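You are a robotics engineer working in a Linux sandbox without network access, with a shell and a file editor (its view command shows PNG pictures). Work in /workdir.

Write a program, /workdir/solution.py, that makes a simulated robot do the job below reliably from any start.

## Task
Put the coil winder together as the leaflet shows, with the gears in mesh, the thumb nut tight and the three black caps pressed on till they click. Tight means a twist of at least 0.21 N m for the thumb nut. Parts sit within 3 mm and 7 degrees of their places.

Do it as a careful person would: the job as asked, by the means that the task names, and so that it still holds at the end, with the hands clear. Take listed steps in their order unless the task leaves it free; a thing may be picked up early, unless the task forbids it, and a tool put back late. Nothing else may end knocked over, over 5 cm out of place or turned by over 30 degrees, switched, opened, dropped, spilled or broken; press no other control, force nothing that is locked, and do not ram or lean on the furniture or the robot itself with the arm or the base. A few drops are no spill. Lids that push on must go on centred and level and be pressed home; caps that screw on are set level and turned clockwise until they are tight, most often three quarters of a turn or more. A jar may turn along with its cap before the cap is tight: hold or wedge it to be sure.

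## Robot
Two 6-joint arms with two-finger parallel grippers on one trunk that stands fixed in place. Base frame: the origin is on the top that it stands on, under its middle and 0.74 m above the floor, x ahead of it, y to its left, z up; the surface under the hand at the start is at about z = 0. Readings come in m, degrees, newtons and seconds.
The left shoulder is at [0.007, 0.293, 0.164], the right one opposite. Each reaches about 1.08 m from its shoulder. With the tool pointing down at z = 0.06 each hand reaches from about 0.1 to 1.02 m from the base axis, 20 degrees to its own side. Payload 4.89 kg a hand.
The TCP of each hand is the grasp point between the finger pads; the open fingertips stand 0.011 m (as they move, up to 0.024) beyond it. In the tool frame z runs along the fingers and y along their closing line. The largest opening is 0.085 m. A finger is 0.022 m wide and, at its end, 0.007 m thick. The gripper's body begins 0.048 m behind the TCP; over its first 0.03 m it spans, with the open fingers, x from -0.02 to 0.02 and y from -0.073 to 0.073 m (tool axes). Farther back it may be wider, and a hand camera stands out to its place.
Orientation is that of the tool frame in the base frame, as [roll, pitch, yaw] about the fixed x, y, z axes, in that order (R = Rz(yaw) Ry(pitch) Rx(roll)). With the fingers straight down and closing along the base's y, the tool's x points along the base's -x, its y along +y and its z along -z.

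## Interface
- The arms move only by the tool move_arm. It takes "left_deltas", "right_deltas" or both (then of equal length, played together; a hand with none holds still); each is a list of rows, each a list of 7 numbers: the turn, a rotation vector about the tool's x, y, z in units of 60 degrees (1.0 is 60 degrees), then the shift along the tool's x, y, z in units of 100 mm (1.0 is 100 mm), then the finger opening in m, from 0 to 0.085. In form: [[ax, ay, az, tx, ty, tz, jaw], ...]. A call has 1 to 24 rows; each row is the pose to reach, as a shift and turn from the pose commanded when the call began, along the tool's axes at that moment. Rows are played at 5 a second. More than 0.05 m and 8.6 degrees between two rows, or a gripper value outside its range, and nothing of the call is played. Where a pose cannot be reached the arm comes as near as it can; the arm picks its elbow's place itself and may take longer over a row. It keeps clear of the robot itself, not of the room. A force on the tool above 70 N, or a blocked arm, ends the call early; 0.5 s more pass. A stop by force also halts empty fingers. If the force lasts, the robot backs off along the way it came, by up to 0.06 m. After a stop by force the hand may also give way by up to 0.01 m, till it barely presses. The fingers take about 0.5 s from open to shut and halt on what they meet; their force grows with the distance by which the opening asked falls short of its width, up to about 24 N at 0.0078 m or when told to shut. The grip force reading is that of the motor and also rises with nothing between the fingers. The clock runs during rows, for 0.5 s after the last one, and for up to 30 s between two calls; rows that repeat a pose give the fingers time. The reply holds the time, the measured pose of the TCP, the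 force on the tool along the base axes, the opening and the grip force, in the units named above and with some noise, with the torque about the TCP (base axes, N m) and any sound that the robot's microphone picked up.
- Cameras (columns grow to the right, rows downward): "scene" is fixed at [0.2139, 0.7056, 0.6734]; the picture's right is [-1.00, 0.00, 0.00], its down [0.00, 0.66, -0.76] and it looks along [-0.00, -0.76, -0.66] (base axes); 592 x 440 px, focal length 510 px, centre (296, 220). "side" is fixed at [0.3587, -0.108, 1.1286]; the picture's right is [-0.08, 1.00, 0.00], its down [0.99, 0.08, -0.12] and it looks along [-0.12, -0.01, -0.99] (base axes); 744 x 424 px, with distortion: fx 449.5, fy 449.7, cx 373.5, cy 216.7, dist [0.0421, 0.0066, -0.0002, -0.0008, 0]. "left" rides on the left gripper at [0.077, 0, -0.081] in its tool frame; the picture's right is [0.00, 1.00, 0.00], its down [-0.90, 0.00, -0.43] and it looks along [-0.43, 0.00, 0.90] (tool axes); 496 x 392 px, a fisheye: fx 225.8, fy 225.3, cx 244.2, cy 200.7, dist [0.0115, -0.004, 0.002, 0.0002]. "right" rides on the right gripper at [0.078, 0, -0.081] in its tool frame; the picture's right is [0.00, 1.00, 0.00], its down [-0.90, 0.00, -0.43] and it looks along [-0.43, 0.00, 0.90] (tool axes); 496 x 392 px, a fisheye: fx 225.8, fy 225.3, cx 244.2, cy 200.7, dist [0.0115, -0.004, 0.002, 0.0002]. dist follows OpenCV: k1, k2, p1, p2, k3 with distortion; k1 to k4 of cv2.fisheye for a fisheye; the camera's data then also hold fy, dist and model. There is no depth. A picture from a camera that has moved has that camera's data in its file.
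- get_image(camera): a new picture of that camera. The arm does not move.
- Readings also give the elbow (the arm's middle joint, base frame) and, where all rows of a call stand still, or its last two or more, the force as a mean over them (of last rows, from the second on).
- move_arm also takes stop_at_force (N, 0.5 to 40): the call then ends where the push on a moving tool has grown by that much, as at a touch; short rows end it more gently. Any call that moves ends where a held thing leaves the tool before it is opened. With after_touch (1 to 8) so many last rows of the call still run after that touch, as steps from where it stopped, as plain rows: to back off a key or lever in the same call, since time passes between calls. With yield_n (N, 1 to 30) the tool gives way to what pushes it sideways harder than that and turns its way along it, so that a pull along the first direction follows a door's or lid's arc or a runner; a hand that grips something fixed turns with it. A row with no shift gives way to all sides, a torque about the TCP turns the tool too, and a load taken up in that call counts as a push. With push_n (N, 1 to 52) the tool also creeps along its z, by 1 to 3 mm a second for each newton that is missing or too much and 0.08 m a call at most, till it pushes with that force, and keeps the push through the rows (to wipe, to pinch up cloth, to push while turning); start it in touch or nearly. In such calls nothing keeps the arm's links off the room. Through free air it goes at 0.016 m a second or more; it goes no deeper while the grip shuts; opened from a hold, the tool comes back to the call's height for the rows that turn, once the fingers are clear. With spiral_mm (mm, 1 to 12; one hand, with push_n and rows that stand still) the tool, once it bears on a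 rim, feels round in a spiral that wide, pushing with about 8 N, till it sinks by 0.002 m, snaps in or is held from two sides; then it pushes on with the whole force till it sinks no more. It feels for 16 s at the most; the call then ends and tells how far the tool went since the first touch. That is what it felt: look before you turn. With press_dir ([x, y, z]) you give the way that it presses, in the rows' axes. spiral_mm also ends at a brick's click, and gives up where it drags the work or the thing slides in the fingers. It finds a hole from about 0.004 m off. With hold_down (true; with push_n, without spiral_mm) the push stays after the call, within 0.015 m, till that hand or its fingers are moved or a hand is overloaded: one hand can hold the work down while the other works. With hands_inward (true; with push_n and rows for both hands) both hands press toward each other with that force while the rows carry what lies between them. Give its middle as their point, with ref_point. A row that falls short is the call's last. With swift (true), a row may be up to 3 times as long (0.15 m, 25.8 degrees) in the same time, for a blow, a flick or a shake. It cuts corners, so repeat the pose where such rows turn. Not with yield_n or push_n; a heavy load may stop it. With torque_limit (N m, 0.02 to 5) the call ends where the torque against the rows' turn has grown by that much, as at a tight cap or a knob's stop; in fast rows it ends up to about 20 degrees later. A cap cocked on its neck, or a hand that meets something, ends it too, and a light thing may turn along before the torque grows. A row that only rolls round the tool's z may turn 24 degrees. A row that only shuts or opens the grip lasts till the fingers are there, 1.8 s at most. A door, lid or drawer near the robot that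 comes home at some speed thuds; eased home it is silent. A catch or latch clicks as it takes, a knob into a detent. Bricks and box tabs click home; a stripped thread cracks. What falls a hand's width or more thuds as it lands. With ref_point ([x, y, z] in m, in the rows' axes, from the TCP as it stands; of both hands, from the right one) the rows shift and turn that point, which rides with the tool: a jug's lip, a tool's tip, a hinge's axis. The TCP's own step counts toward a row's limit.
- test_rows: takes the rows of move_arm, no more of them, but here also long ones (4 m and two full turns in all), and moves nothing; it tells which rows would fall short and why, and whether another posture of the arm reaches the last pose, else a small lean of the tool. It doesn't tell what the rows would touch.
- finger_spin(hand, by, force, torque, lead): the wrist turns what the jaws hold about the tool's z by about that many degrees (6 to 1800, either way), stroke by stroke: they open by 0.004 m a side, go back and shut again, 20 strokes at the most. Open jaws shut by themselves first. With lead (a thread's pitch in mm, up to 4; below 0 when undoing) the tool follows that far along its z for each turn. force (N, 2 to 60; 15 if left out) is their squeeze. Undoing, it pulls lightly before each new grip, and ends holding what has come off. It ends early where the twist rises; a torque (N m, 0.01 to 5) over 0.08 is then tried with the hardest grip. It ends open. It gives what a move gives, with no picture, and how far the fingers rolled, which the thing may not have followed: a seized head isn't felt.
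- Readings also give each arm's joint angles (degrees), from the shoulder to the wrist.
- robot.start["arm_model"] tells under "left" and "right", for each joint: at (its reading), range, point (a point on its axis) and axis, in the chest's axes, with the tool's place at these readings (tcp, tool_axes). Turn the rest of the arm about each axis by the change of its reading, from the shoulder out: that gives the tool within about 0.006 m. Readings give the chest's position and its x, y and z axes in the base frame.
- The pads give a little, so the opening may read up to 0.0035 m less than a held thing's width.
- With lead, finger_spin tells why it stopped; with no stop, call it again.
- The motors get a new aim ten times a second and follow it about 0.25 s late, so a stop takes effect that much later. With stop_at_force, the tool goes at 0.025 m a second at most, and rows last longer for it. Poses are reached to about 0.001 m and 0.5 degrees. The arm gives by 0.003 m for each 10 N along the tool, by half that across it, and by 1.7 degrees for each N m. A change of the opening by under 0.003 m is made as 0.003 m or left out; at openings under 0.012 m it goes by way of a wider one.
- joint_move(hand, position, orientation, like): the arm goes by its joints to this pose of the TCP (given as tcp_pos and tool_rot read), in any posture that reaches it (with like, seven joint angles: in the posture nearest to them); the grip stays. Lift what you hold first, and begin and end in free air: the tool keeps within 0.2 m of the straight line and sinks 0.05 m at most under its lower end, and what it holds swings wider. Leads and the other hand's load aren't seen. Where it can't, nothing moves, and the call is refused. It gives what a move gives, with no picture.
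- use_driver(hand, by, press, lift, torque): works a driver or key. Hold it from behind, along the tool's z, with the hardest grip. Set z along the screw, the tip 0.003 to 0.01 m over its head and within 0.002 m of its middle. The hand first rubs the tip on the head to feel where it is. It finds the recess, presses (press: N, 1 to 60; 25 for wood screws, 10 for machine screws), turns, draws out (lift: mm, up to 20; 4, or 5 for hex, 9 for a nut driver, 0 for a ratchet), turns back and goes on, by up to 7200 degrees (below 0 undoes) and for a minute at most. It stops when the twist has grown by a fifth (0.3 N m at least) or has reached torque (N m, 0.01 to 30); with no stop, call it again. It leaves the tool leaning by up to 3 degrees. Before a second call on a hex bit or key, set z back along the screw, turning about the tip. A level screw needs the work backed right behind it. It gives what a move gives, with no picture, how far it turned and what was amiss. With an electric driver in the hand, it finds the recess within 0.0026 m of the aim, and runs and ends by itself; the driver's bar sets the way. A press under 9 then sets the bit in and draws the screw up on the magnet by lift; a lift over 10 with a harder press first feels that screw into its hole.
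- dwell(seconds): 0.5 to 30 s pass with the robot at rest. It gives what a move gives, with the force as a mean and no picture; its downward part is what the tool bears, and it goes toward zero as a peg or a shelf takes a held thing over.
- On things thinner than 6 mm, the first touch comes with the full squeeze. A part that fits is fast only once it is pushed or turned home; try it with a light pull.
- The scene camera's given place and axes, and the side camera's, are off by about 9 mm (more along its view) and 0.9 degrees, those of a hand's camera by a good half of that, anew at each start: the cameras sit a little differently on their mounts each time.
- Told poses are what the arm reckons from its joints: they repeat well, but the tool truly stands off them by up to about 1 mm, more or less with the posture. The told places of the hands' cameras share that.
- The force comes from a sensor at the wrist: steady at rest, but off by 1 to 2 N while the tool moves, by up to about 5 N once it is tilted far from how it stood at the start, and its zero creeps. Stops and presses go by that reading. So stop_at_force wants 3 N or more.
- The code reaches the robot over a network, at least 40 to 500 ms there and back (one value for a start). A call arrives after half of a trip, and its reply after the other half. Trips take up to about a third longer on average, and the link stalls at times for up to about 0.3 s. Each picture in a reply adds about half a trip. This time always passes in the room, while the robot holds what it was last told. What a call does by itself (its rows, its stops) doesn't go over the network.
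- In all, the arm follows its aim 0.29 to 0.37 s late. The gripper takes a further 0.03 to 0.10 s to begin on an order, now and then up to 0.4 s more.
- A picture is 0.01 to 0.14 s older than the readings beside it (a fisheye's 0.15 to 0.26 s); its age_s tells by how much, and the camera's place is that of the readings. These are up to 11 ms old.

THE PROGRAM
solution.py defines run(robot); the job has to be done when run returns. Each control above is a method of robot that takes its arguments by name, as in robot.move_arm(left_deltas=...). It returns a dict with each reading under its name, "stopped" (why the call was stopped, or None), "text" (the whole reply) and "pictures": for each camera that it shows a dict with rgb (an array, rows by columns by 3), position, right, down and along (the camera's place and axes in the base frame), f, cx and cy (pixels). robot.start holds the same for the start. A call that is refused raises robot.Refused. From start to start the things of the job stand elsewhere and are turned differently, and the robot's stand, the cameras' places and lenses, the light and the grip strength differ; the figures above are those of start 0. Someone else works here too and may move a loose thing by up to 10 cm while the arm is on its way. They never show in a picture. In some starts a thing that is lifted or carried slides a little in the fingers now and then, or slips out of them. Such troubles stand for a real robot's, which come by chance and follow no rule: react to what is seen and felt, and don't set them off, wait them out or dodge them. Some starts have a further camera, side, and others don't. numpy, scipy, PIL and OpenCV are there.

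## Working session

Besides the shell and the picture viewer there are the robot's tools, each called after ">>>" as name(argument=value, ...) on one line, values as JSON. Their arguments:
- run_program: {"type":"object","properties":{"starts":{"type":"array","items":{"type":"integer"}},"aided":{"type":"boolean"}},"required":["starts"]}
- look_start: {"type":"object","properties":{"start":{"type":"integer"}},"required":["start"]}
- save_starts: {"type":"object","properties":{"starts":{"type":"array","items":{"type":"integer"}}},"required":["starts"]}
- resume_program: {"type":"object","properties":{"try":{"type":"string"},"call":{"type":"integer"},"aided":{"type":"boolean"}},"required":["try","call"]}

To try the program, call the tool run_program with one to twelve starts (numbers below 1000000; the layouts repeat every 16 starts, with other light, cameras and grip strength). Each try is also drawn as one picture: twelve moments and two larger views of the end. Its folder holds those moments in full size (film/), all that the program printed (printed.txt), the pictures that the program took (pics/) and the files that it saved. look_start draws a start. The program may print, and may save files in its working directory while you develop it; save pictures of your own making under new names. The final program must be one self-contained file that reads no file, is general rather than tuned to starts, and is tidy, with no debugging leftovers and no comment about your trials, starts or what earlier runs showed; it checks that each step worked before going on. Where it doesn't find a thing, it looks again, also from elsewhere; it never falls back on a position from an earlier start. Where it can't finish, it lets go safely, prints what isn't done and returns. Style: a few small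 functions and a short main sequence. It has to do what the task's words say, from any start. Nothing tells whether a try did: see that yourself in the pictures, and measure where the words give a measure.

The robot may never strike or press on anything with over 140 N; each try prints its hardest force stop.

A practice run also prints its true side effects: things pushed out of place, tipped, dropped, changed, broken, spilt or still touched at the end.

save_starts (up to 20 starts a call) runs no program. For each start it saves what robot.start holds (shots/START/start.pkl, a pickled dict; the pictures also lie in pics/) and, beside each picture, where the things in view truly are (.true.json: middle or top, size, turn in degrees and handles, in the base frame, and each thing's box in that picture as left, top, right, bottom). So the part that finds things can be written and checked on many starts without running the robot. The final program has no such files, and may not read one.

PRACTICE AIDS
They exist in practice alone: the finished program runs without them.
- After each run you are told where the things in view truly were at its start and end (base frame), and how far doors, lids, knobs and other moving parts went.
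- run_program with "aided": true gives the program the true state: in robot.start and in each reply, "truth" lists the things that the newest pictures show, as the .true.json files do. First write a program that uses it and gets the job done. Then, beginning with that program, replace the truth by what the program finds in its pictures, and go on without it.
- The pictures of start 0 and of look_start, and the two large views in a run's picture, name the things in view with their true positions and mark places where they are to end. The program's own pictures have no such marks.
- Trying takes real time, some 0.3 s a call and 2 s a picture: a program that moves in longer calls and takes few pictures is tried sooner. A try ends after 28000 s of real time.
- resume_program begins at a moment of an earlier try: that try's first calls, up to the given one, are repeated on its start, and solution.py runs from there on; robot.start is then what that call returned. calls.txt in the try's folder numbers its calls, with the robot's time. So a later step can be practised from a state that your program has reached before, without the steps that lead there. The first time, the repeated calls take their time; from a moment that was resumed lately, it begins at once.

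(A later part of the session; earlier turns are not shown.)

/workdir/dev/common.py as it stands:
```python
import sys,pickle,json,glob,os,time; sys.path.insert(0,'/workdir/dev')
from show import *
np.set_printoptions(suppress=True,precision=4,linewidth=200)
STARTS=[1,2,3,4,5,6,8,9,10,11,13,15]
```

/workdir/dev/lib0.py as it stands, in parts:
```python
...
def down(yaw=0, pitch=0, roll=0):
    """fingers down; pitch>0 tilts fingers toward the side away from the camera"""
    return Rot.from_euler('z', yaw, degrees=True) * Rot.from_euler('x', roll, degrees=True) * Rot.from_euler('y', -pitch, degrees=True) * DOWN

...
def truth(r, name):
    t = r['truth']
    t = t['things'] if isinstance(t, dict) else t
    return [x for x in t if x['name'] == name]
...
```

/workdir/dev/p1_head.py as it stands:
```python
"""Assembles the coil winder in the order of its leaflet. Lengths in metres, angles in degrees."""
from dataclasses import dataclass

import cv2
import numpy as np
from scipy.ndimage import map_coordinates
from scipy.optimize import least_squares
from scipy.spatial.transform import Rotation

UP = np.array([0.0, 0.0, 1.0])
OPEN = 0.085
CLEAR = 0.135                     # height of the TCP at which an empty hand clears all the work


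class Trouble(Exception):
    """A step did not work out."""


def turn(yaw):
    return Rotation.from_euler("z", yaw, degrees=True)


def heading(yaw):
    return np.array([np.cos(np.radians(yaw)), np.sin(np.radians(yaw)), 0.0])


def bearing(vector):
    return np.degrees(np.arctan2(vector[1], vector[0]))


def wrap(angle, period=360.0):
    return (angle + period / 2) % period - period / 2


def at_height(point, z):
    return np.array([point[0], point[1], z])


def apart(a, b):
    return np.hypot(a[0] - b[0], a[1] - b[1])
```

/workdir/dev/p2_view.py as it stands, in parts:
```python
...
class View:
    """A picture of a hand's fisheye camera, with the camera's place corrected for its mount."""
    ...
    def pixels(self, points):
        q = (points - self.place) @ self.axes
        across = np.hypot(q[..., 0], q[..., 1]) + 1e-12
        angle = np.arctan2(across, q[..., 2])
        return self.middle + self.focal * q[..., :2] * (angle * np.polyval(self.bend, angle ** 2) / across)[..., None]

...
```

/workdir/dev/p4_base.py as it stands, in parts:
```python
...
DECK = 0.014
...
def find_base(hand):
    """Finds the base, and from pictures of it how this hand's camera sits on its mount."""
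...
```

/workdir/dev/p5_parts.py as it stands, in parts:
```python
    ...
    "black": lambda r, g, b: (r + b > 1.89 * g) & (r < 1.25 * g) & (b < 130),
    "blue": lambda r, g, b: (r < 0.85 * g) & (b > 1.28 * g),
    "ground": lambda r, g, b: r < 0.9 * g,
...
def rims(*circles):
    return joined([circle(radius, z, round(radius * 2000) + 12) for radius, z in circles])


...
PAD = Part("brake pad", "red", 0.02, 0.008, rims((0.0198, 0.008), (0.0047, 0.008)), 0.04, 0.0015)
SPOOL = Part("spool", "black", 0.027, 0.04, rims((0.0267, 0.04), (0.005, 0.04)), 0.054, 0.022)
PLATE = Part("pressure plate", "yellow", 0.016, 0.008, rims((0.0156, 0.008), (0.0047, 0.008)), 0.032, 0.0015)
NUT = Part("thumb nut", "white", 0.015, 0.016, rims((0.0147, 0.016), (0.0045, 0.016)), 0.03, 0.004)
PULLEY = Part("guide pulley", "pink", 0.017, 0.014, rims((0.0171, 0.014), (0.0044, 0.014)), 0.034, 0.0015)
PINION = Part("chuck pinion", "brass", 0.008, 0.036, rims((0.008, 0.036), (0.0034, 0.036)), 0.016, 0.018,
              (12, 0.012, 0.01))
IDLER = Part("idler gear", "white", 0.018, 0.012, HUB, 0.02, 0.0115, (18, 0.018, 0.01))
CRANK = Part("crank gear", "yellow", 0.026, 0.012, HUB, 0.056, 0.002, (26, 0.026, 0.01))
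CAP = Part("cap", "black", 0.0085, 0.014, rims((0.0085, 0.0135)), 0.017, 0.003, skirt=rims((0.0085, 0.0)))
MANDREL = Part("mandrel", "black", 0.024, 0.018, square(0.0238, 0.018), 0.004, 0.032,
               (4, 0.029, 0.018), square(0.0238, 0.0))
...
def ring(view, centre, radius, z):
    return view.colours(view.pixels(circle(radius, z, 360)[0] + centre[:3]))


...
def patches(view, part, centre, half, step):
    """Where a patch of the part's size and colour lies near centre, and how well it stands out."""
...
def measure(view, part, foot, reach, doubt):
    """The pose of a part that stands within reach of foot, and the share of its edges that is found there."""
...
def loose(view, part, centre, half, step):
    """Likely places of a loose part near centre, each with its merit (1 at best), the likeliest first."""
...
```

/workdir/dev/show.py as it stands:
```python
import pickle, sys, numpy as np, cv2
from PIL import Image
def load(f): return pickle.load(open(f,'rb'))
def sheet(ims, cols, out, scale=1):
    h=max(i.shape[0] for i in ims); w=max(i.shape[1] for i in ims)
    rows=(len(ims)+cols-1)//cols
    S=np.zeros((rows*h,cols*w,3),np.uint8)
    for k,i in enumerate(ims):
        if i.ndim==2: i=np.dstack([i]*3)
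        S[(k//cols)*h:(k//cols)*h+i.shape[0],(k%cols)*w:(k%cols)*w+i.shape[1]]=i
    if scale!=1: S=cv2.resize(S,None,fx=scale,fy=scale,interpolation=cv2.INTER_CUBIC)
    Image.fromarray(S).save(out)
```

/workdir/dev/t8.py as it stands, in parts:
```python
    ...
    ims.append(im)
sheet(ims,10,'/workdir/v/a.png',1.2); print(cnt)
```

```bash
cd /workdir/dev; python - <<'E'
s=open('p5_parts.py').read()
s=s.replace('''"blue": lambda r, g, b: (r < 0.85 * g) & (b > 1.28 * g),''','''"blue": lambda r, g, b: (r < 0.92 * g) & (b > 1.08 * g),''')
s=s.replace("rims((0.0085, 0.0135)), 0.017, 0.003, skirt=rims((0.0085, 0.0)))","rims((0.0084, 0.0138)), 0.017, 0.003, skirt=rims((0.0083, 0.0)))")
open('p5_parts.py','w').write(s)
E
cat > p3_hand.py <<'E'


# ---------------------------------------------------------------- hands

def tool(yaw, lean=0.0):
    """Fingers down with the camera behind them as seen along yaw; lean swings the wrist that way."""
    return Rotation.from_euler("ZY", [yaw, 180.0 + lean], degrees=True)


def fingertips(opening):
    """How far the fingertips stand beyond the TCP."""
    return 0.011 + 0.93 * (np.sqrt(0.05715 ** 2 - (opening / 2 - 0.0049) ** 2) - 0.04304)


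class Hand:
    def __init__(self, robot, side):
        self.robot, self.side = robot, side
        self.root = at_height(robot.start["arm_model"][side]["point"][0], 0.0)
        self.outward = np.sign(self.root[1])
        self.mount = np.zeros(6)      # correction to the told place of its camera
        self.base = None              # pose of the winder's base as this hand finds it
        self.load = np.zeros(3)       # foot of the part that it holds, in the tool frame
        self.jaw = OPEN
        self.read(robot.start)

    def read(self, reply):
        self.text = reply["text"]
        self.pos = np.array(reply[self.side + "_tcp_pos"], float)
        self.rot = Rotation.from_euler("xyz", reply[self.side + "_tool_rot"], degrees=True)
        self.force = np.array(reply[self.side + "_contact_force"], float)
        self.width = reply[self.side + "_gripper_width"]
        self.yaw = wrap(bearing(self.rot.apply([0, 1, 0])) - 90.0 + 30 * self.outward) - 30 * self.outward
        self.lean = -np.degrees(np.arcsin(self.rot.apply(UP) @ heading(self.yaw)))
        return reply["stopped"]

    @property
    def foot(self):
        return self.pos + self.rot.apply(self.load)

    def on_base(self, place):
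        return self.base[:3] + turn(self.base[3]).apply(place)

    def play(self, poses, **options):
        """Plays poses given in the base frame; tells why the call was stopped, if it was."""
        back = self.rot.inv()
        rows = [[*(back * rot).as_rotvec(degrees=True) / 60, *back.apply(pos - self.pos) * 10, self.jaw]
                for pos, rot in poses]
        return self.read(self.robot.move_arm(**{self.side + "_deltas": np.array(rows).tolist()}, **options))

    def move(self, pos, yaw=None, lean=0.0, step=0.035, **options):
        """Goes along a straight line; tells why it was stopped, if it was."""
        goal = np.r_[pos, self.yaw if yaw is None else yaw, lean]
        while True:
            start = np.r_[self.pos, self.yaw, self.lean]
            way = goal - start
            count = int(max(np.linalg.norm(way[:3]) / step, np.linalg.norm(way[3:]) / 8.0)) + 1
            marks = start + way * np.minimum(np.arange(1, count + 2) / count, 1)[:24, None]
            stopped = self.play([(m[:3], tool(*m[3:])) for m in marks], **options)
            if stopped or count < 24 or "out of reach" in self.text:
                return stopped

    def travel(self, pos, yaw, lean=0.0, height=CLEAR):
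        """Up, across and down."""
        height = max(height, pos[2])
        if self.pos[2] < height - 0.003:
            self.move(at_height(self.pos, height), lean=self.lean)
        self.move(at_height(pos, max(height, min(self.pos[2], pos[2] + 0.03))), yaw, lean)
        if self.pos[2] > pos[2] + 0.003:
            self.move(pos, yaw, lean)

    def still(self, rows=3, **options):
        return self.play([(self.pos, self.rot)] * rows, **options)

    def grip(self, opening):
        self.jaw = float(np.clip(opening, 0.0, OPEN))
        return self.still()

    def look(self):
        return View(self.robot.get_image(camera=self.side)["pictures"][self.side], self.mount)

    def park(self):
        self.jaw = OPEN
        self.travel(np.array([0.37, 0.025 + 0.315 * self.outward, 0.30]), 0.0)

    def cramped(self, pos, lean):
        """Would the arm fold up on itself here, or its elbow swing out sideways beyond its own foot?"""
        wrist = pos - 0.242 * tool(bearing(pos - self.root), lean).apply(UP) - self.root
        reach = np.hypot(*wrist[:2])
        if reach < 0.256:
            return True
        swing = np.arcsin(0.134 / reach)
        out = reach * np.cos(swing) - 0.1 * np.cos(np.radians(lean))
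        up = wrist[2] - 0.164 - 0.09 * np.sin(np.radians(lean))
        span = np.hypot(out, up)
        rise = np.arctan2(up, out) + np.arccos(min((0.425 ** 2 + span ** 2 - 0.392 ** 2) / (0.85 * span), 1.0))
        return self.outward * 0.425 * np.cos(rise) * np.sin(np.radians(bearing(wrist)) + self.outward * swing) > 0.062
E
cat > p6_pick.py <<'E'


# ---------------------------------------------------------------- finding and taking parts

LIFT = 0.06


def outlooks(hand, part):
    """Pictures of the bench from one place after another."""
    side = 0.025 + 0.315 * hand.outward
    places = [(0.37, side, 0.0), (0.40, hand.base[1], 0.0), (0.37, side, 90.0), (0.37, side, -90.0),
              (0.40, hand.base[1], 90.0), (0.40, hand.base[1], -90.0)]
    for x, y, yaw in places[1:] if part is MANDREL else places:
        hand.travel(np.array([x, y, 0.30]), yaw)
        yield hand.look()


def off_base(hand, view, part, pose):
    """Is this a part of its own, rather than something that stands on the base?"""
    face = pose[:3] + part.face * UP
    for z in (DECK, 0.04, 0.07, 0.094):
        seen = face + (view.place - face) * (z - face[2]) / (view.place[2] - face[2])
        u, v, _ = turn(-hand.base[3]).apply(seen - hand.base[:3])
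        if abs(u) < 0.14 and abs(v) < (0.055 if z == DECK else 0.03):
            return False
    return True


def candidates(hand, part):
    """Places where the part seems to lie: clear sightings at once, doubtful ones after all outlooks."""
    doubtful = []
    for view in outlooks(hand, part):
        found = [sight for sight in loose(view, part, view.place, 0.3, 0.002) if off_base(hand, view, part, sight[0])]
        if found and found[0][1] > 0.55:
            yield found.pop(0)[0]
        doubtful += found
    for pose, merit in sorted(doubtful, key=lambda sight: -sight[1])[:3]:
        if merit > 0.35:
            yield pose


def grasp_pose(part, foot, yaw, lean):
    """Where the TCP has to be; a leaning finger takes the part near its lowest corner."""
    aside = 0.008 * min(lean / 30.0, 1.0)
    contact = foot[:3] + (part.tips + (0.011 - aside) * np.sin(np.radians(lean))) * UP
    return contact + tool(yaw, lean).apply([aside, 0.0, -fingertips(part.width)])


def lean_for(hand, foot):
    """How far the wrist has to lean away from the arm's foot to reach a part."""
    if not hand.cramped(at_height(foot, CLEAR), 0.0):
        return 0.0
    return next((lean for lean in range(6, 46, 2) if not hand.cramped(at_height(foot, 0.1), lean)), 46)


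def depot(hand):
    return hand.on_base([0.0, -0.115, 0.0]) - [0.0, 0.03 * hand.outward, 0.0]


def hover(hand, part, pose):
    """Goes over a part and looks again, following it if it has moved; gives its pose and the hand's angles, or None."""
    for _ in range(3):
        lean = lean_for(hand, pose)
        yaw = bearing(pose[:3] - hand.root)
        above = grasp_pose(part, pose, yaw, lean) - LIFT * tool(yaw, lean).apply(UP)
        hand.jaw = min(part.width + 0.014, OPEN) if False else OPEN
        if lean:
            if hand.lean < 3:
                hand.travel(at_height(depot(hand), CLEAR), yaw, lean)
            hand.travel(above, yaw, lean, height=0.1)
        else:
            hand.travel(above, yaw)
        view = hand.look()
        found = [p for p, merit in loose(view, part, pose, 0.11, 0.0012) if merit > 0.45 and off_base(hand, view, part, p)]
        if not found:
            break
        aim, pose = pose, min(found, key=lambda p: apart(p, pose))
        if apart(aim, pose) < 0.012:
            return pose, yaw, lean, view
    if hand.lean > 3:
        hand.travel(at_height(depot(hand), 0.1), hand.yaw, hand.lean, height=0.1)


def take(hand, part, pose, yaw, lean):
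    hand.jaw = min(part.width + 0.014, OPEN)
    grasp = grasp_pose(part, pose, yaw, lean)
    hand.move(grasp - 0.03 * tool(yaw, lean).apply(UP), yaw, lean)
    if hand.move(grasp, yaw, lean, stop_at_force=5):
        raise Trouble(f"the fingers met something beside the {part.name}")
    hand.grip(0.0365 if part is PAD else part.width - 0.01)
    hand.load = hand.rot.inv().apply(pose[:3] - hand.pos + (part is MANDREL) * 0.004 * UP) * [1, 0, 1]
    hand.look()
    hand.move(hand.pos + (0.1 - hand.pos[2] if lean else LIFT + 0.01) * UP, yaw, lean)
    if abs(hand.width - part.width) > 0.0045:
        raise Trouble(f"the {part.name} is not in the hand")


def release(hand, part, rise=LIFT):
    hand.grip(part.width + 0.014)
    hand.move(hand.pos + rise * UP, lean=hand.lean)


def pick(hand, part):
    for pose in candidates(hand, part):
        sight = hover(hand, part, pose)
        if sight and sight[2]:
            take(hand, part, *sight[:3])
            spot = depot(hand)
            hand.travel(spot - hand.rot.apply(hand.load) + 0.012 * UP, sight[1], sight[2], height=0.1)
            hand.move(hand.pos - 0.015 * UP, lean=sight[2], stop_at_force=3)
            release(hand, part)
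            hand.move(at_height(hand.pos, CLEAR))
            sight = hover(hand, part, np.r_[spot, 0.0])
        if sight:
            take(hand, part, *sight[:3])
            return sight
    raise Trouble(f"the {part.name} was not found")
E
cat > spy.py <<'E'


import pickle, time as _time
np.set_printoptions(suppress=True, linewidth=200, precision=4)
_LOG = open('log.txt', 'w')
def note(*a):
    print('#', *a, file=_LOG, flush=True)
class Spy:
    def __init__(self, robot):
        self.r, self.start, self.Refused, self.n, self.truth, self.hands, self.tag = robot, robot.start, robot.Refused, 0, {}, {}, ''
    def __getattr__(self, name):
        f = getattr(self.r, name)
        def call(**k):
            import sys
            self.n += 1
            fr = sys._getframe(1); who = []
            while fr and fr.f_code.co_name not in ('run', 'job', 'main'):
                if fr.f_code.co_name not in ('play', 'move', 'still', '<listcomp>', '<genexpr>', '<lambda>'): who.append(fr.f_code.co_name)
                fr = fr.f_back
            r = f(**k)
            side = k.get('camera') or k.get('hand') or ('left' if 'left_deltas' in k else 'right' if 'right_deltas' in k else self.side)
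            self.side = side
            opts = {a: b for a, b in k.items() if 'deltas' not in a and a not in ('camera', 'hand')}
            if name == 'get_image':
                h = self.hands.get(side)
                pickle.dump(dict(pic=r['pictures'][side], p=h.pos, R=h.rot.as_matrix(), truth=r.get('truth'), w=h.width, mount=h.mount, side=side, base=h.base, load=h.load, who=who, tag=self.tag), open(f'{self.n:03d}.pkl', 'wb'))
                new = []
                for t in r.get('truth') or []:
                    key = (t['name'], tuple(t['centre']), t['tilt'])
                    if key not in self.truth and self.truth: new.append(f"{t['name']} {[round(c*1e3) for c in t['centre']]} yaw {t['yaw']} tilt {t['tilt']}")
                for t in r.get('truth') or []: self.truth[t['name'], tuple(t['centre']), t['tilt']] = 1
                print(f"{self.n} {side[0]} LOOK {'<'.join(who[1:3])} {'; '.join(new)}", file=_LOG, flush=True)
            elif name != 'test_rows':
                extra = ' '.join(l for l in r['text'].split('\n') if not l.startswith(('left_', 'right_', 'chest', 'time_s', 'head pan')))
                e = r[side + '_tool_rot']; R = Rotation.from_euler('xyz', e, degrees=True)
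                print(f"{self.n} {side[0]} {r['time_s']:.0f}s {'<'.join(who[:2])} {name if name != 'move_arm' else ''}{opts or ''} p={(np.array(r[side + '_tcp_pos']) * 1e3).round(1)} y={wrap(bearing(R.apply([0, 1, 0])) - 90):.1f} t={np.degrees(np.arccos(-R.apply(UP)[2])):.1f} F={r[side + '_contact_force']} Tz={r[side + '_ft_torque'][2]} w={r[side + '_gripper_width'] * 1e3:.1f} g={r[side + '_gripper_force']} {extra[:400]}", file=_LOG, flush=True)
            return r
        return call
_init = Hand.__init__
def _hand_init(self, robot, side):
    _init(self, robot, side); robot.hands[side] = self
Hand.__init__ = _hand_init
_run = run
def run(robot):
    _run(Spy(robot))
E
cat > e7.py <<'E'


def set_on(hand, part, u, v, top, seat, low=0.0):
    yaw = hand.base[3] + 180
    def tcp(z): return hand.on_base([u, v, z]) - tool(yaw).apply(hand.load)
    hand.travel(tcp(top + 0.012), yaw, height=max(CLEAR, tcp(top + 0.012)[2]))
    hand.look()
    goal = tcp(seat - 0.003); goal[2] = max(goal[2], low)
    hand.move(goal, yaw, stop_at_force=4)
    note('foot', hand.foot[2], 'seat', seat)
    if hand.foot[2] > top - 0.004 and part not in (NUT, CAP):
        hand.still(push_n=8, spiral_mm=4); note('foot', hand.foot[2])
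    return tcp

def done(hand, part):
    release(hand, part, max(LIFT, 0.11 - hand.pos[2])); hand.jaw = OPEN; hand.still(2); hand.look()

def twist(hand, by, push=3):
    n = int(abs(by) / 3)
    hand.play([(hand.pos, tool(hand.yaw + by * (k + 1) / n)) for k in range(n)], push_n=push); note('foot', hand.foot[2])

def run(robot):
    L, R = Hand(robot, 'left'), Hand(robot, 'right')
    L.park(); R.park()
    for h in (R, L):
        find_base(h); note(h.side, h.mount, h.base)
        if h is R: h.park()
    S = (-0.0976, 0.0, 0.088)
    for part, seat in ((PAD, 0.014), (SPOOL, 0.022), (PAD, 0.062), (PLATE, 0.070)):
        robot.tag = part.name; note(part.name, pick(L, part)[:3]); set_on(L, part, *S, seat, 0.043); done(L, part)
    robot.tag = 'nut'; pick(L, NUT); set_on(L, NUT, *S, 0.078)
    for k in range(3):
        L.read(robot.finger_spin(hand='left', by=1800, force=24, torque=0.3, lead=2.0)); note(L.text[-600:]); L.look()
        if 'tight' in L.text or 'twist' in L.text: break
    done(L, NUT); L.park()
    robot.tag = 'pinion'; pick(R, PINION); set_on(R, PINION, 0.0162, 0, 0.030, 0.0155); done(R, PINION); R.park()
    robot.tag = 'pulley'; pick(L, PULLEY); set_on(L, PULLEY, -0.0356, -0.022, 0.059, 0.0355); done(L, PULLEY); L.park()
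    for part, u in ((IDLER, 0.0467), (CRANK, 0.0912)):
        robot.tag = part.name; pick(R, part); tcp = set_on(R, part, u, 0, 0.046, 0.0155)
        for by in (24, -48):
            if R.foot[2] > 0.02: twist(R, by)
        R.move(tcp(0.012), stop_at_force=4); note('foot', R.foot[2]); done(R, part)
    for u, v, top in ((-0.0356, -0.022, 0.059), (0.0467, 0, 0.046), (0.0912, 0, 0.046)):
        robot.tag = 'cap'; pick(R, CAP); set_on(R, CAP, u, v, top, top - 0.012)
        R.still(8, push_n=15); note('foot', R.foot[2]); R.still(8, push_n=30); note('foot', R.foot[2]); done(R, CAP)
    robot.tag = 'mandrel'; pick(R, MANDREL); set_on(R, MANDREL, 0.0162, 0, 0.0515, 0.0375); done(R, MANDREL); R.park()
E
cat > build.sh <<'E'
#!/bin/bash
cd /workdir/dev; cat p1_head.py p2_view.py p3_hand.py p4_base.py p5_parts.py p6_pick.py "$@" > ../solution.py; python -m pyflakes ../solution.py 2>/dev/null; python -c "import ast;ast.parse(open('/workdir/solution.py').read())"
E
chmod +x build.sh; ./build.sh e7.py spy.py
```

```text
(no output)
```

>>> run_program(starts=[1], aided=true)

```text
start 1: the program crashed; ended at 312 s after 193 calls; force stops 0; side effects: none; picture: runs/008_start1/film.png
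truly, at the start (base frame, m): brake pad middle [0.237, 0.361, 0.008], turned -59.0 degrees; brake pad middle [0.411, 0.362, 0.008], turned -59.0 degrees; wire spool middle [0.363, 0.432, 0.024], turned -59.0 degrees; pressure plate middle [0.348, 0.323, 0.008], turned -59.0 degrees; guide pulley middle [0.284, 0.284, 0.011], turned -59.0 degrees; chuck pinion middle [0.243, -0.249, 0.022], turned -80.0 degrees; idler gear middle [0.264, -0.336, 0.014], turned -80.0 degrees; crank gear middle [0.395, -0.302, 0.023], turned -80.0 degrees; winding mandrel middle [0.47, -0.026, 0.032], turned -87.0 degrees; thumb nut middle [0.296, 0.397, 0.012], turned -59.0 degrees; push cap middle [0.311, -0.231, 0.011], turned -80.0 degrees; push cap middle [0.316, -0.286, 0.011], turned -80.0 degrees; push cap middle [0.375, -0.219, 0.011], turned -80.0 degrees; leaflet middle [0.636, 0.129, 0.133], turned -84.0 degrees; small carton middle [0.707, 0.46, 0.045], turned -84.0 degrees; mandrel holder middle [0.47, -0.026, 0.009], turned -87.0 degrees
truly, at the end (base frame, m): brake pad middle [0.327, 0.128, 0.066], turned 123.0 degrees; brake pad middle [0.327, 0.128, 0.018], turned 66.0 degrees; wire spool middle [0.327, 0.129, 0.042], turned 29.0 degrees; pressure plate middle [0.327, 0.128, 0.074], turned 46.0 degrees; guide pulley middle [0.284, 0.284, 0.011], turned -59.0 degrees; chuck pinion middle [0.243, -0.249, 0.022], turned -80.0 degrees; idler gear middle [0.264, -0.336, 0.014], turned -80.0 degrees; crank gear middle [0.395, -0.302, 0.023], turned -80.0 degrees; winding mandrel middle [0.47, -0.026, 0.032], turned -87.0 degrees; thumb nut middle [0.213, 0.001, 0.008], turned -57.0 degrees; push cap middle [0.311, -0.231, 0.011], turned -80.0 degrees; push cap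 middle [0.316, -0.286, 0.011], turned -80.0 degrees; push cap middle [0.375, -0.219, 0.011], turned -80.0 degrees; spool parts tray middle [0.324, 0.361, 0.008], turned -59.0 degrees; gear tray middle [0.326, -0.284, 0.008], turned -80.0 degrees; mandrel holder middle [0.47, -0.026, 0.009], turned -87.0 degrees
Traceback (most recent call last):
  File "solution.py", line 651, in run
    _run(Spy(robot))
    ~~~~^^^^^^^^^^^^
  File "solution.py", line 591, in run
    robot.tag = 'nut'; pick(L, NUT); set_on(L, NUT, *S, 0.078)
                       ~~~~^^^^^^^^
  File "solution.py", line 560, in pick
    raise Trouble(f"the {part.name} was not found")
<run_path>.Trouble: the thumb nut was not found
```

```bash
cd /workdir/runs/008_start1; grep -v "travel<\|LOOK find_base" log.txt | cut -c1-230 | sed -n '1,45p'; echo ...; tail -42 log.txt | cut -c1-200
```

```text
# right [ 0.0001  0.0009 -0.0103 -0.0095  0.0044 -0.0024] [  0.3266   0.0301   0.     -90.0094]
# left [-0.0032  0.0019  0.003  -0.0099  0.001  -0.0074] [  0.3261   0.0311   0.     -89.9629]
51 l LOOK outlooks<candidates 
54 l LOOK hover<pick small carton [707, 460, 45] yaw -84.0 tilt 0
55 l 81s take<pick  p=[410.3 363.5  57.6] y=-9.2 t=0.3 F=[-0.3, -0.2, 1.0] Tz=0.0 w=54.3 g=0.0 left joints allow a turn about the tool's z of: [150.0, -190.0]
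56 l 83s take<pick {'stop_at_force': 5} p=[410.6 363.4  27.9] y=-9.6 t=0.2 F=[-0.3, -0.2, 1.0] Tz=0.01 w=54.3 g=0.0 left joints allow a turn about the tool's z of: [150.0, -190.0]
57 l 85s grip<take  p=[410.6 363.4  28.2] y=-9.6 t=0.2 F=[-0.1, -0.4, 2.1] Tz=0.0 w=36.9 g=1.7 left joints allow a turn about the tool's z of: [150.0, -190.0]
58 l LOOK take<pick brake pad [412, 363, 8] yaw -58.0 tilt 0
59 l 86s take<pick  p=[410.3 363.2  98.3] y=-9.1 t=0.3 F=[0.2, -0.1, 0.0] Tz=-0.02 w=36.9 g=1.6 left joints allow a turn about the tool's z of: [150.0, -190.0]
# brake pad (array([0.4101, 0.3636, 0.004 , 0.    ]), np.float64(-9.275531877838525), 0.0)
63 l LOOK set_on brake pad [326, 131, 105] yaw 42.0 tilt 0
64 l 94s set_on {'stop_at_force': 4} p=[326.9 129.5 106.6] y=90.0 t=0.3 F=[-0.6, 0.0, 0.2] Tz=-0.02 w=36.9 g=1.3 left joints allow a turn about the tool's z of: [290.0, -50.0] stopped in row 1 (left hand): the force on the tool ch
# foot 0.08240398816410203 seat 0.014
65 l 96s grip<release  p=[326.8 129.5 106.8] y=90.0 t=0.3 F=[-0.4, 0.4, 0.5] Tz=-0.02 w=53.6 g=0.1 left joints allow a turn about the tool's z of: [290.0, -50.0]
66 l 97s release<done  p=[326.4 129.3 167.4] y=90.1 t=0.3 F=[-0.1, -0.8, 0.2] Tz=-0.01 w=53.6 g=0.1 left joints allow a turn about the tool's z of: [290.0, -50.0]
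67 l 99s done  p=[326.4 129.3 167.3] y=90.0 t=0.3 F=[-0.4, -0.7, 0.3] Tz=-0.02 w=85.1 g=0.0 left joints allow a turn about the tool's z of: [290.0, -50.0]
68 l LOOK done brake pad [327, 128, 18] yaw 66.0 tilt 0
71 l LOOK outlooks<candidates 
74 l LOOK hover<pick 
75 l 109s take<pick  p=[360.8 433.2  75.9] y=2.3 t=0.2 F=[-0.2, -0.7, 1.2] Tz=0.01 w=68.4 g=0.1 left joints allow a turn about the tool's z of: [140.0, -200.0]
76 l 111s take<pick {'stop_at_force': 5} p=[360.2 433.2  46. ] y=2.3 t=0.2 F=[0.5, -0.9, 1.1] Tz=-0.02 w=68.4 g=0.0 left joints allow a turn about the tool's z of: [140.0, -200.0]
77 l 113s grip<take  p=[360.2 433.1  46.1] y=2.3 t=0.1 F=[0.5, -0.6, 1.3] Tz=-0.01 w=53.6 g=33.7 left joints allow a turn about the tool's z of: [140.0, -200.0]
78 l LOOK take<pick wire spool [363, 433, 24] yaw -58.0 tilt 0
79 l 115s take<pick  p=[360.9 433.1 115.8] y=2.3 t=0.4 F=[0.0, -0.6, -1.7] Tz=-0.01 w=53.6 g=34.1 left joints allow a turn about the tool's z of: [140.0, -200.0]
# spool (array([0.3608, 0.4331, 0.004 , 0.    ]), np.float64(2.3009891756174126), 0.0)
82 l LOOK set_on wire spool [326, 131, 121] yaw 29.0 tilt 0
83 l 121s set_on {'stop_at_force': 4} p=[326.2 128.4 129.8] y=90.1 t=0.3 F=[0.2, -0.3, -1.0] Tz=-0.01 w=53.6 g=34.1 left joints allow a turn about the tool's z of: [290.0, -50.0] stopped in row 1 (left hand): the force on the tool
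# foot 0.0876995194136147 seat 0.022
84 l 129s set_on {'push_n': 8, 'spiral_mm': 4} p=[327.3 125.9  61. ] y=90.1 t=0.8 F=[-0.1, -0.7, -0.9] Tz=0.0 w=53.6 g=33.7 left joints allow a turn about the tool's z of: [290.0, -50.0] the left tool went since the first touch: [
# foot 0.018896526833141206
85 l 131s grip<release  p=[327.2 125.9  61. ] y=90.1 t=0.8 F=[-0.1, -0.6, 1.0] Tz=0.0 w=68.0 g=0.2 left joints allow a turn about the tool's z of: [290.0, -50.0]
86 l 132s release<done  p=[326.9 125.9 121.5] y=90.1 t=0.8 F=[-0.3, -0.6, 0.6] Tz=-0.02 w=68.0 g=0.1 left joints allow a turn about the tool's z of: [290.0, -50.0]
87 l 133s done  p=[326.9 125.9 121.4] y=90.1 t=0.8 F=[-0.1, -0.3, 0.5] Tz=-0.01 w=84.7 g=0.1 left joints allow a turn about the tool's z of: [290.0, -50.0]
88 l LOOK done wire spool [327, 129, 42] yaw 29.0 tilt 0
91 l LOOK outlooks<candidates 
96 l LOOK hover<pick 
97 l 150s take<pick  p=[246.3 358.3  58.7] y=-18.5 t=18.0 F=[0.4, -0.4, 0.9] Tz=0.0 w=54.0 g=0.0 left joints allow a turn about the tool's z of: [140.0, -200.0]
98 l 152s take<pick {'stop_at_force': 5} p=[237.7 361.6  30.6] y=-18.5 t=18.0 F=[0.4, 0.1, 0.9] Tz=0.01 w=54.0 g=0.1 left joints allow a turn about the tool's z of: [140.0, -200.0]
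99 l 155s grip<take  p=[237.9 361.5  30.3] y=-18.4 t=18.0 F=[0.6, 0.2, 3.0] Tz=0.0 w=36.9 g=1.7 left joints allow a turn about the tool's z of: [140.0, -200.0]
100 l LOOK take<pick brake pad [237, 362, 8] yaw -60.0 tilt 0
101 l 156s take<pick  p=[237.8 361.4  99.9] y=-18.4 t=18.0 F=[0.3, -0.3, 0.7] Tz=-0.03 w=36.9 g=2.0 left joints allow a turn about the tool's z of: [140.0, -200.0]
104 l 162s pick {'stop_at_force': 3} p=[213.9   0.3  25.2] y=-18.4 t=18.1 F=[-0.4, -0.1, 1.9] Tz=0.0 w=36.9 g=2.1 left joints allow a turn about the tool's z of: [200.0, -140.0] stopped in row 2 (left hand): the force on the tool 
105 l 164s grip<release  p=[213.9   0.2  25.2] y=-18.4 t=18.1 F=[0.0, -0.2, 1.1] Tz=-0.01 w=53.6 g=0.1 left joints allow a turn about the tool's z of: [200.0, -140.0]
106 l 165s release<pick  p=[213.4   0.5  85.4] y=-18.4 t=18.1 F=[0.2, 0.0, 0.2] Tz=0.02 w=53.6 g=0.1 left joints allow a turn about the tool's z of: [200.0, -140.0]
107 l 167s pick  p=[214.1  -0.  135.4] y=-18.4 t=0.3 F=[-0.2, -0.6, 0.2] Tz=-0.01 w=53.6 g=0.1 left joints allow a turn about the tool's z of: [210.0, -140.0]
...
152 l 239s travel<hover  p=[302.7 397.4  91.9] y=-5.4 t=6.2 F=[-0.3, 0.2, 1.0] Tz=0.0 w=85.1 g=0.0 left joints allow a turn about the tool's z of: [140.0, -200.0]
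153 l LOOK hover<pick 
154 l 241s take<pick  p=[298.7 398.1  62.3] y=-5.4 t=5.7 F=[-0.2, 0.0, 1.5] Tz=0.02 w=44.5 g=0.1 left joints allow a turn about the tool's z of: [140.0, -200.0]
155 l 243s take<pick {'stop_at_force': 5} p=[296.  398.5  32.7] y=-5.4 t=6.2 F=[0.2, -0.1, 0.7] Tz=0.01 w=44.5 g=0.0 left joints allow a turn about the tool's z of: [140.0, -200.0]
156 l 244s grip<take  p=[296.  398.5  32.7] y=-5.4 t=6.2 F=[-0.1, 0.2, 1.2] Tz=0.02 w=29.6 g=35.0 left joints allow a turn about the tool's z of: [140.0, -200.0]
157 l LOOK take<pick thumb nut [296, 399, 12] yaw -58.0 tilt 0
158 l 246s take<pick  p=[295.9 397.5  99.6] y=-5.4 t=6.0 F=[-0.3, 0.0, 0.0] Tz=-0.03 w=29.6 g=35.0 left joints allow a turn about the tool's z of: [140.0, -200.0]
159 l 249s travel<pick  p=[212.6   1.4  99.5] y=-5.4 t=6.0 F=[0.2, 0.4, 0.3] Tz=0.01 w=29.6 g=35.8 left joints allow a turn about the tool's z of: [220.0, -130.0]
160 l 251s travel<pick  p=[212.3   0.8  40.1] y=-5.4 t=6.0 F=[-0.2, 0.2, 0.5] Tz=0.02 w=29.6 g=35.5 left joints allow a turn about the tool's z of: [220.0, -130.0]
161 l 252s pick {'stop_at_force': 3} p=[212.3   0.8  28.5] y=-5.4 t=6.0 F=[-0.2, 0.1, 1.5] Tz=-0.01 w=29.6 g=35.4 left joints allow a turn about the tool's z of: [220.0, -130.0] stopped in row 2 (left
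162 l 254s grip<release  p=[212.3   0.7  28.5] y=-5.4 t=6.0 F=[-0.1, -0.1, 1.0] Tz=-0.01 w=44.8 g=0.0 left joints allow a turn about the tool's z of: [220.0, -130.0]
163 l 255s release<pick  p=[212.1   0.8  88.6] y=-5.4 t=6.0 F=[0.1, -0.3, 0.2] Tz=-0.02 w=44.8 g=0.1 left joints allow a turn about the tool's z of: [220.0, -130.0]
164 l 257s pick  p=[211.8   1.2 134.8] y=-5.4 t=0.1 F=[-0.3, -0.3, 0.8] Tz=0.0 w=44.8 g=0.0 left joints allow a turn about the tool's z of: [220.0, -120.0]
165 l 259s travel<hover  p=[211.9   0.9 134.6] y=-70.3 t=0.4 F=[-0.1, -0.1, 0.9] Tz=0.0 w=84.7 g=0.0 left joints allow a turn about the tool's z of: [150.0, -190.0]
166 l 261s travel<hover  p=[210.7   1.1  87.6] y=-70.3 t=0.4 F=[-0.2, -0.5, 1.3] Tz=0.0 w=84.7 g=0.1 left joints allow a turn about the tool's z of: [150.0, -190.0]
167 l LOOK hover<pick thumb nut [213, 1, 8] yaw -57.0 tilt 0
168 l 263s travel<outlooks  p=[211.1   2.  300.2] y=-70.3 t=0.3 F=[-0.3, -0.4, 0.4] Tz=-0.01 w=84.7 g=0.1 left joints allow a turn about the tool's z of: [150.0, -190.0]
169 l 266s travel<outlooks  p=[400.7  32.1 300.3] y=0.1 t=0.2 F=[0.0, 0.0, 0.8] Tz=0.0 w=84.7 g=0.1 left joints allow a turn about the tool's z of: [210.0, -140.0]
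170 l LOOK outlooks<candidates 
171 l 269s travel<hover  p=[212.6   1.1 134.1] y=-70.0 t=0.5 F=[0.2, -0.5, 1.1] Tz=-0.01 w=84.7 g=0.1 left joints allow a turn about the tool's z of: [150.0, -190.0]
172 l 271s travel<hover  p=[212.6   1.8  87.3] y=-69.9 t=0.2 F=[-0.3, -0.4, 1.3] Tz=-0.01 w=84.7 g=0.0 left joints allow a turn about the tool's z of: [150.0, -190.0]
173 l LOOK hover<pick 
174 l 273s travel<outlooks  p=[212.2   2.1 300. ] y=-69.9 t=0.2 F=[-0.5, -0.2, 0.6] Tz=-0.02 w=84.7 g=0.1 left joints allow a turn about the tool's z of: [150.0, -190.0]
175 l 278s travel<outlooks  p=[369.6 340.6 300.1] y=90.2 t=0.3 F=[-0.4, -0.8, 0.6] Tz=-0.01 w=84.7 g=0.0 left joints allow a turn about the tool's z of: [250.0, -90.0]
176 l LOOK outlooks<candidates 
177 l 284s travel<outlooks  p=[369.9 340.  300.1] y=-89.9 t=0.1 F=[-0.4, -0.9, 1.4] Tz=-0.01 w=84.7 g=0.0 left joints allow a turn about the tool's z of: [70.0, -270.0]
178 l LOOK outlooks<candidates 
179 l 290s travel<outlooks  p=[399.8  30.8 300.8] y=89.7 t=0.0 F=[-0.1, 0.0, 1.0] Tz=-0.01 w=84.7 g=0.1 left joints allow a turn about the tool's z of: [290.0, -50.0]
180 l LOOK outlooks<candidates 
181 l 295s travel<hover  p=[211.6   0.4 135.7] y=-69.9 t=0.2 F=[0.7, -0.5, 0.7] Tz=0.01 w=84.7 g=0.2 left joints allow a turn about the tool's z of: [150.0, -190.0]
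182 l 297s travel<hover  p=[211.8   1.8  87.4] y=-69.8 t=0.1 F=[-0.2, -0.3, 1.3] Tz=0.0 w=84.7 g=0.1 left joints allow a turn about the tool's z of: [150.0, -190.0]
183 l LOOK hover<pick 
184 l 299s travel<outlooks  p=[212.2   1.1 299.9] y=-69.8 t=0.1 F=[0.2, 0.4, 0.8] Tz=-0.01 w=84.7 g=0.0 left joints allow a turn about the tool's z of: [150.0, -190.0]
185 l 302s travel<outlooks  p=[400.3  30.8 299.9] y=-90.3 t=0.1 F=[-0.3, -0.6, 0.9] Tz=0.0 w=84.7 g=0.0 left joints allow a turn about the tool's z of: [110.0, -230.0]
186 l LOOK outlooks<candidates 
187 l 304s travel<hover  p=[211.6   1.6 135.6] y=-69.8 t=0.3 F=[-0.2, -0.2, 1.0] Tz=-0.01 w=84.7 g=0.1 left joints allow a turn about the tool's z of: [150.0, -190.0]
188 l 306s travel<hover  p=[212.5   1.9  87.2] y=-69.8 t=0.3 F=[-0.7, -0.2, 1.1] Tz=-0.01 w=84.7 g=0.1 left joints allow a turn about the tool's z of: [150.0, -190.0]
189 l LOOK hover<pick 
190 l 307s travel<hover  p=[212.2   2.2 135.4] y=-69.8 t=0.3 F=[-0.7, -0.2, 0.2] Tz=-0.01 w=84.7 g=0.1 left joints allow a turn about the tool's z of: [150.0, -190.0]
191 l 310s travel<hover  p=[283.2 282.9 135.4] y=-32.0 t=0.2 F=[-0.3, -0.8, 1.1] Tz=0.0 w=84.7 g=0.0 left joints allow a turn about the tool's z of: [140.0, -200.0]
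192 l 312s travel<hover  p=[282.4 284.   91.7] y=-31.5 t=0.2 F=[-0.2, -0.3, 1.2] Tz=0.0 w=84.7 g=0.1 left joints allow a turn about the tool's z of: [140.0, -200.0]
193 l LOOK hover<pick 
```

```bash
cd /workdir/dev; cat >> common.py <<'E'
def use(*names):
    g=sys._getframe(1).f_globals
    for f in names or ('p1_head','p2_view','p3_hand','p4_base','p5_parts'): exec(compile(open(f'/workdir/dev/{f}.py').read(),f,'exec'),g)
def crop(d,v,c,h=60,k=2):
    px=v.pixels(np.asarray(c,float)).round().astype(int)
    im=np.pad(d['pic']['rgb'],((h,h),(h,h),(0,0)))[px[1]:px[1]+2*h,px[0]:px[0]+2*h][::-1,::-1]
    return cv2.resize(im,None,fx=k,fy=k,interpolation=cv2.INTER_CUBIC)
E
cat > t10.py <<'E'
from common import *; use()
R='/workdir/runs/008_start1/'
ims=[load(R+f'{n:03d}.pkl')['pic']['rgb'][::-1,::-1] for n in (63,82,88,96,167,170)]
sheet(ims,3,'/workdir/v/a.png')
for n,p in ((54,PAD),(58,PAD),(63,PAD),(74,SPOOL),(78,SPOOL),(82,SPOOL)):
    d=load(R+f'{n:03d}.pkl'); v=View(d['pic'],d['mount'])
    foot=d['p']+d['R']@d['load'] if n not in (54,74) else at_height(d['p'],0.004)
    a,sa=measure(v,p,foot,0.005,(.004,.004,1e-5)); b,sb=measure(v,p,foot,0.005,(.004,.004,.01))
    print(n,d['p']*1e3,foot*1e3,'fixed z',d['R'].T@(a[:3]-d['p'])*1e3,round(sa,2),'free',d['R'].T@(b[:3]-d['p'])*1e3,round(sb,2))
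d=load(R+'167.pkl'); v=View(d['pic'],d['mount']); c=np.array([.212,.001,0])
print(list(patches(v,NUT,c,0.05,0.0012)),measure(v,NUT,c,0.005,(.004,.004,1e-5)),ring(v,c,0.01,0.016).mean(0),ring(v,c,0.045,0)[::40])
E
python t10.py
```

```text
54 [409.  362.9  87.6] [409.  362.9   4. ] fixed z [-1.4251  0.5551 83.5962] 0.75 free [ 1.4133  0.5188 79.219 ] 0.73
58 [410.6 363.4  28.2] [410.1069 363.5691   3.9999] fixed z [ 0.8469  1.762  24.2052] 0.47 free [-2.0078  1.2973 27.7168] 0.71
63 [325.8 129.5 124.6] [325.7578 129.0278 100.3989] fixed z [-1.5111  1.3334 24.2089] 0.4 free [-5.0204  1.4087 28.3423] 0.62
74 [360.9 431.8 106.6] [360.9 431.8   4. ] fixed z [  0.4252   1.2962 102.5993] 0.78 free [  0.0964   1.3408 103.0927] 0.82
78 [360.2 433.1  46.1] [360.7822 433.0498   4.    ] fixed z [-0.5967  1.5856 42.0974] 0.52 free [ 0.6594  1.2166 41.2797] 0.53
82 [325.8 128.4 143.1] [325.9462 128.833  100.9984] fixed z [-2.5519  1.2988 42.0887] 0.45 free [-0.9199  1.0336 40.962 ] 0.48
[(array([0.2108, 0.0022, 0.    ]), np.float32(0.40707964))] (array([0.2118, 0.0025, 0.    , 0.    ]), np.float64(0.9032258064516129)) [126.4322 129.7961 132.9818] [[52.6161 77.     73.3839]
 [51.6287 76.601  73.0418]
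 [51.1657 75.0156 72.0156]
 [48.4801 71.4722 68.4636]
 [44.8233 68.8948 66.385 ]
 [54.1735 75.8897 73.8897]
 [51.9498 76.8865 73.    ]
 [51.5622 74.5322 72.0984]
 [50.0518 72.3513 70.1757]]
```

View /workdir/v/a.png

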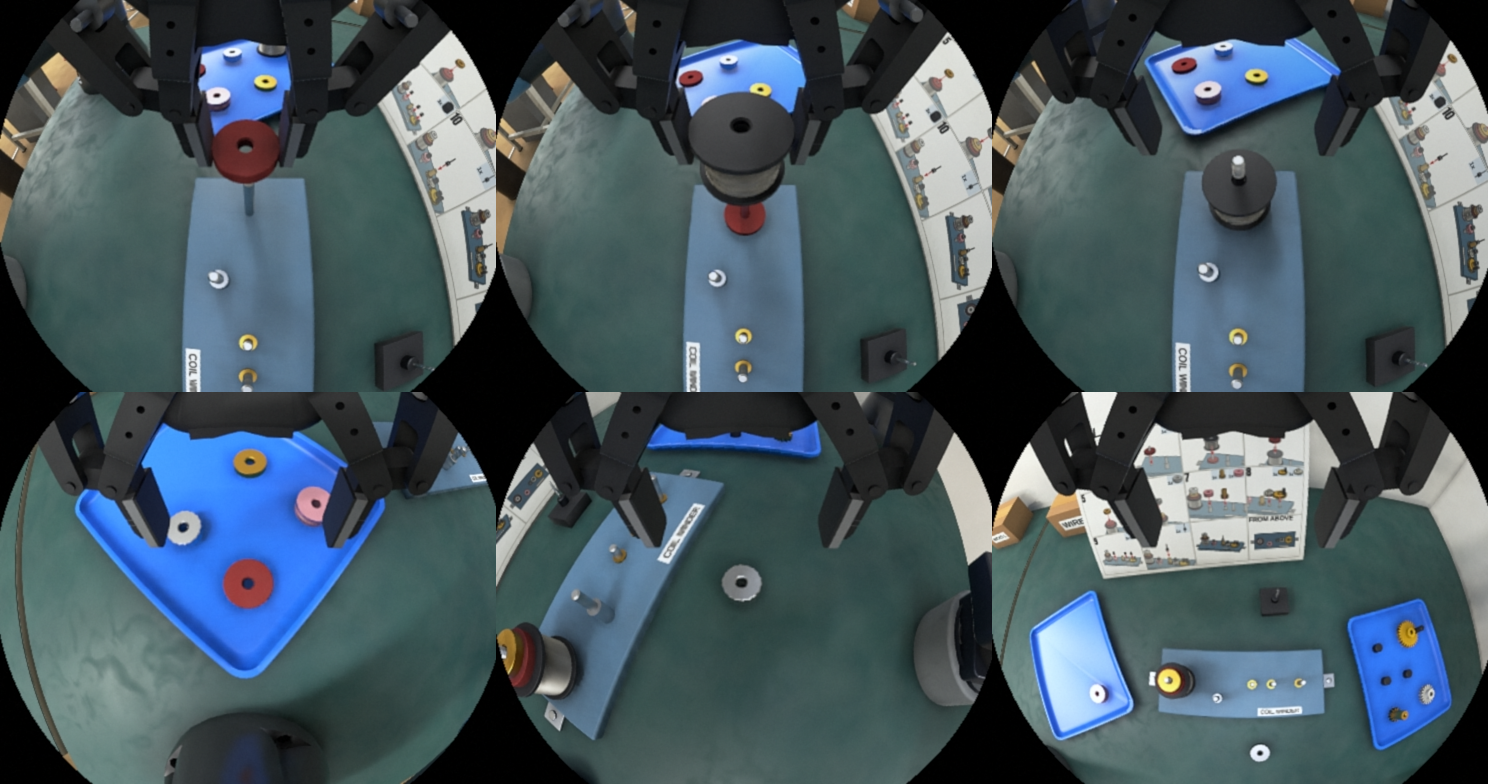

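```bash
cd /workdir/dev; sed -i "s/extra = ' '.join(l for l in r\['text'\].split('\\\\n') if not l.startswith(('left_', 'right_', 'chest', 'time_s', 'head pan')))/extra = ' '.join(l for l in r['text'].split('\\\\n') if not l.startswith(('left_', 'right_', 'chest', 'time_s', 'head pan', 'left joints', 'right joints')))/" spy.py; grep -c "left joints" spy.py; sed -n '108,151p' ../runs/008_start1/log.txt | sed 's/left joints allow[^]]*\]//' | grep -v "travel<\|release\|done  " | cut -c1-330; cat > t11.py <<'E'
from common import *; use()
R=sys.argv[1]
ims=[]
for f in sorted(glob.glob(R+'/*.pkl')):
    d=load(f)
    if d['who'][1] in ('take','set_on'):
        im=cv2.resize(d['pic']['rgb'][185:305,184:304][::-1,::-1],None,fx=2.5,fy=2.5,interpolation=cv2.INTER_CUBIC)
        im[::25,::5]=255; im[::5,::25]=255
        cv2.putText(im,f[-7:-4]+' '+d['who'][1],(5,20),0,0.6,(255,255,0),1); ims.append(im)
sheet(ims,6,'/workdir/v/a.png')
E
python t11.py ../runs/008_start1
```

```text
1
101 l 156s take<pick  p=[237.8 361.4  99.9] y=-18.4 t=18.0 F=[0.3, -0.3, 0.7] Tz=-0.03 w=36.9 g=2.0 
104 l 162s pick {'stop_at_force': 3} p=[213.9   0.3  25.2] y=-18.4 t=18.1 F=[-0.4, -0.1, 1.9] Tz=0.0 w=36.9 g=2.1  stopped in row 2 (left hand): the force on the tool changed by as much as was asked; the commanded pose now lies on the row's line, as far along as the tool got
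107 l 167s pick  p=[214.1  -0.  135.4] y=-18.4 t=0.3 F=[-0.2, -0.6, 0.2] Tz=-0.01 w=53.6 g=0.1 
110 l LOOK hover<pick brake pad [213, 1, 4] yaw -60.0 tilt 0
111 l 172s take<pick  p=[211.6   2.4  53.6] y=-70.4 t=0.3 F=[-0.8, -0.5, 1.4] Tz=0.0 w=54.3 g=0.0 
112 l 174s take<pick {'stop_at_force': 5} p=[212.    2.3  23.7] y=-69.9 t=0.2 F=[-0.2, -0.6, 1.0] Tz=0.01 w=54.3 g=0.2 
113 l 176s grip<take  p=[211.9   2.2  23.8] y=-69.9 t=0.2 F=[-0.2, -0.4, 1.9] Tz=0.01 w=37.2 g=1.9 
114 l LOOK take<pick brake pad [213, 0, 4] yaw -60.0 tilt 0
115 l 177s take<pick  p=[211.6   2.1  93.7] y=-70.4 t=0.1 F=[-0.5, -0.4, 0.8] Tz=0.0 w=37.2 g=2.3 
# brake pad (array([ 0.212 ,  0.0022, -0.    ,  0.    ]), np.float64(-70.16615863035412), 0.0)
119 l LOOK set_on brake pad [326, 131, 104] yaw 101.0 tilt 0
120 l 187s set_on {'stop_at_force': 4} p=[326.5 128.7 103.8] y=90.1 t=0.1 F=[-0.1, -0.2, 1.2] Tz=0.0 w=36.9 g=1.7  stopped in row 2 (left hand): the held thing left the tool; the commanded pose is now the measured one
# foot 0.08000035674526441 seat 0.062
124 l LOOK done brake pad [327, 128, 66] yaw 123.0 tilt 0
127 l LOOK outlooks<candidates 
130 l LOOK hover<pick 
131 l 202s take<pick  p=[346.4 324.   58.3] y=-18.6 t=0.1 F=[-0.8, -0.2, 1.3] Tz=-0.01 w=46.4 g=0.0 
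132 l 204s take<pick {'stop_at_force': 5} p=[346.4 324.6  28.9] y=-18.6 t=0.1 F=[-0.9, 0.0, 1.0] Tz=-0.01 w=46.4 g=0.2 
133 l 205s grip<take  p=[346.4 324.6  28.9] y=-18.6 t=0.1 F=[-0.8, -0.1, 1.0] Tz=-0.01 w=31.2 g=31.3 
134 l LOOK take<pick pressure plate [348, 324, 8] yaw -60.0 tilt 0
135 l 207s take<pick  p=[346.1 324.7  98.9] y=-18.6 t=0.3 F=[-0.3, -0.3, 0.4] Tz=-0.01 w=31.2 g=31.7 
# pressure plate (array([0.3463, 0.3244, 0.004 , 0.    ]), np.float64(-18.5260968778818), 0.0)
139 l LOOK set_on pressure plate [326, 131, 104] yaw 49.0 tilt 0
140 l 215s set_on {'stop_at_force': 4} p=[325.6 129.1 112.5] y=89.8 t=0.0 F=[-0.3, -0.5, 1.2] Tz=0.0 w=31.2 g=38.5  stopped in row 1 (left hand): the force on the tool changed by as much as was asked; the commanded pose now lies on the row's line, as far along as the tool got
# foot 0.08759963623436429 seat 0.07
```

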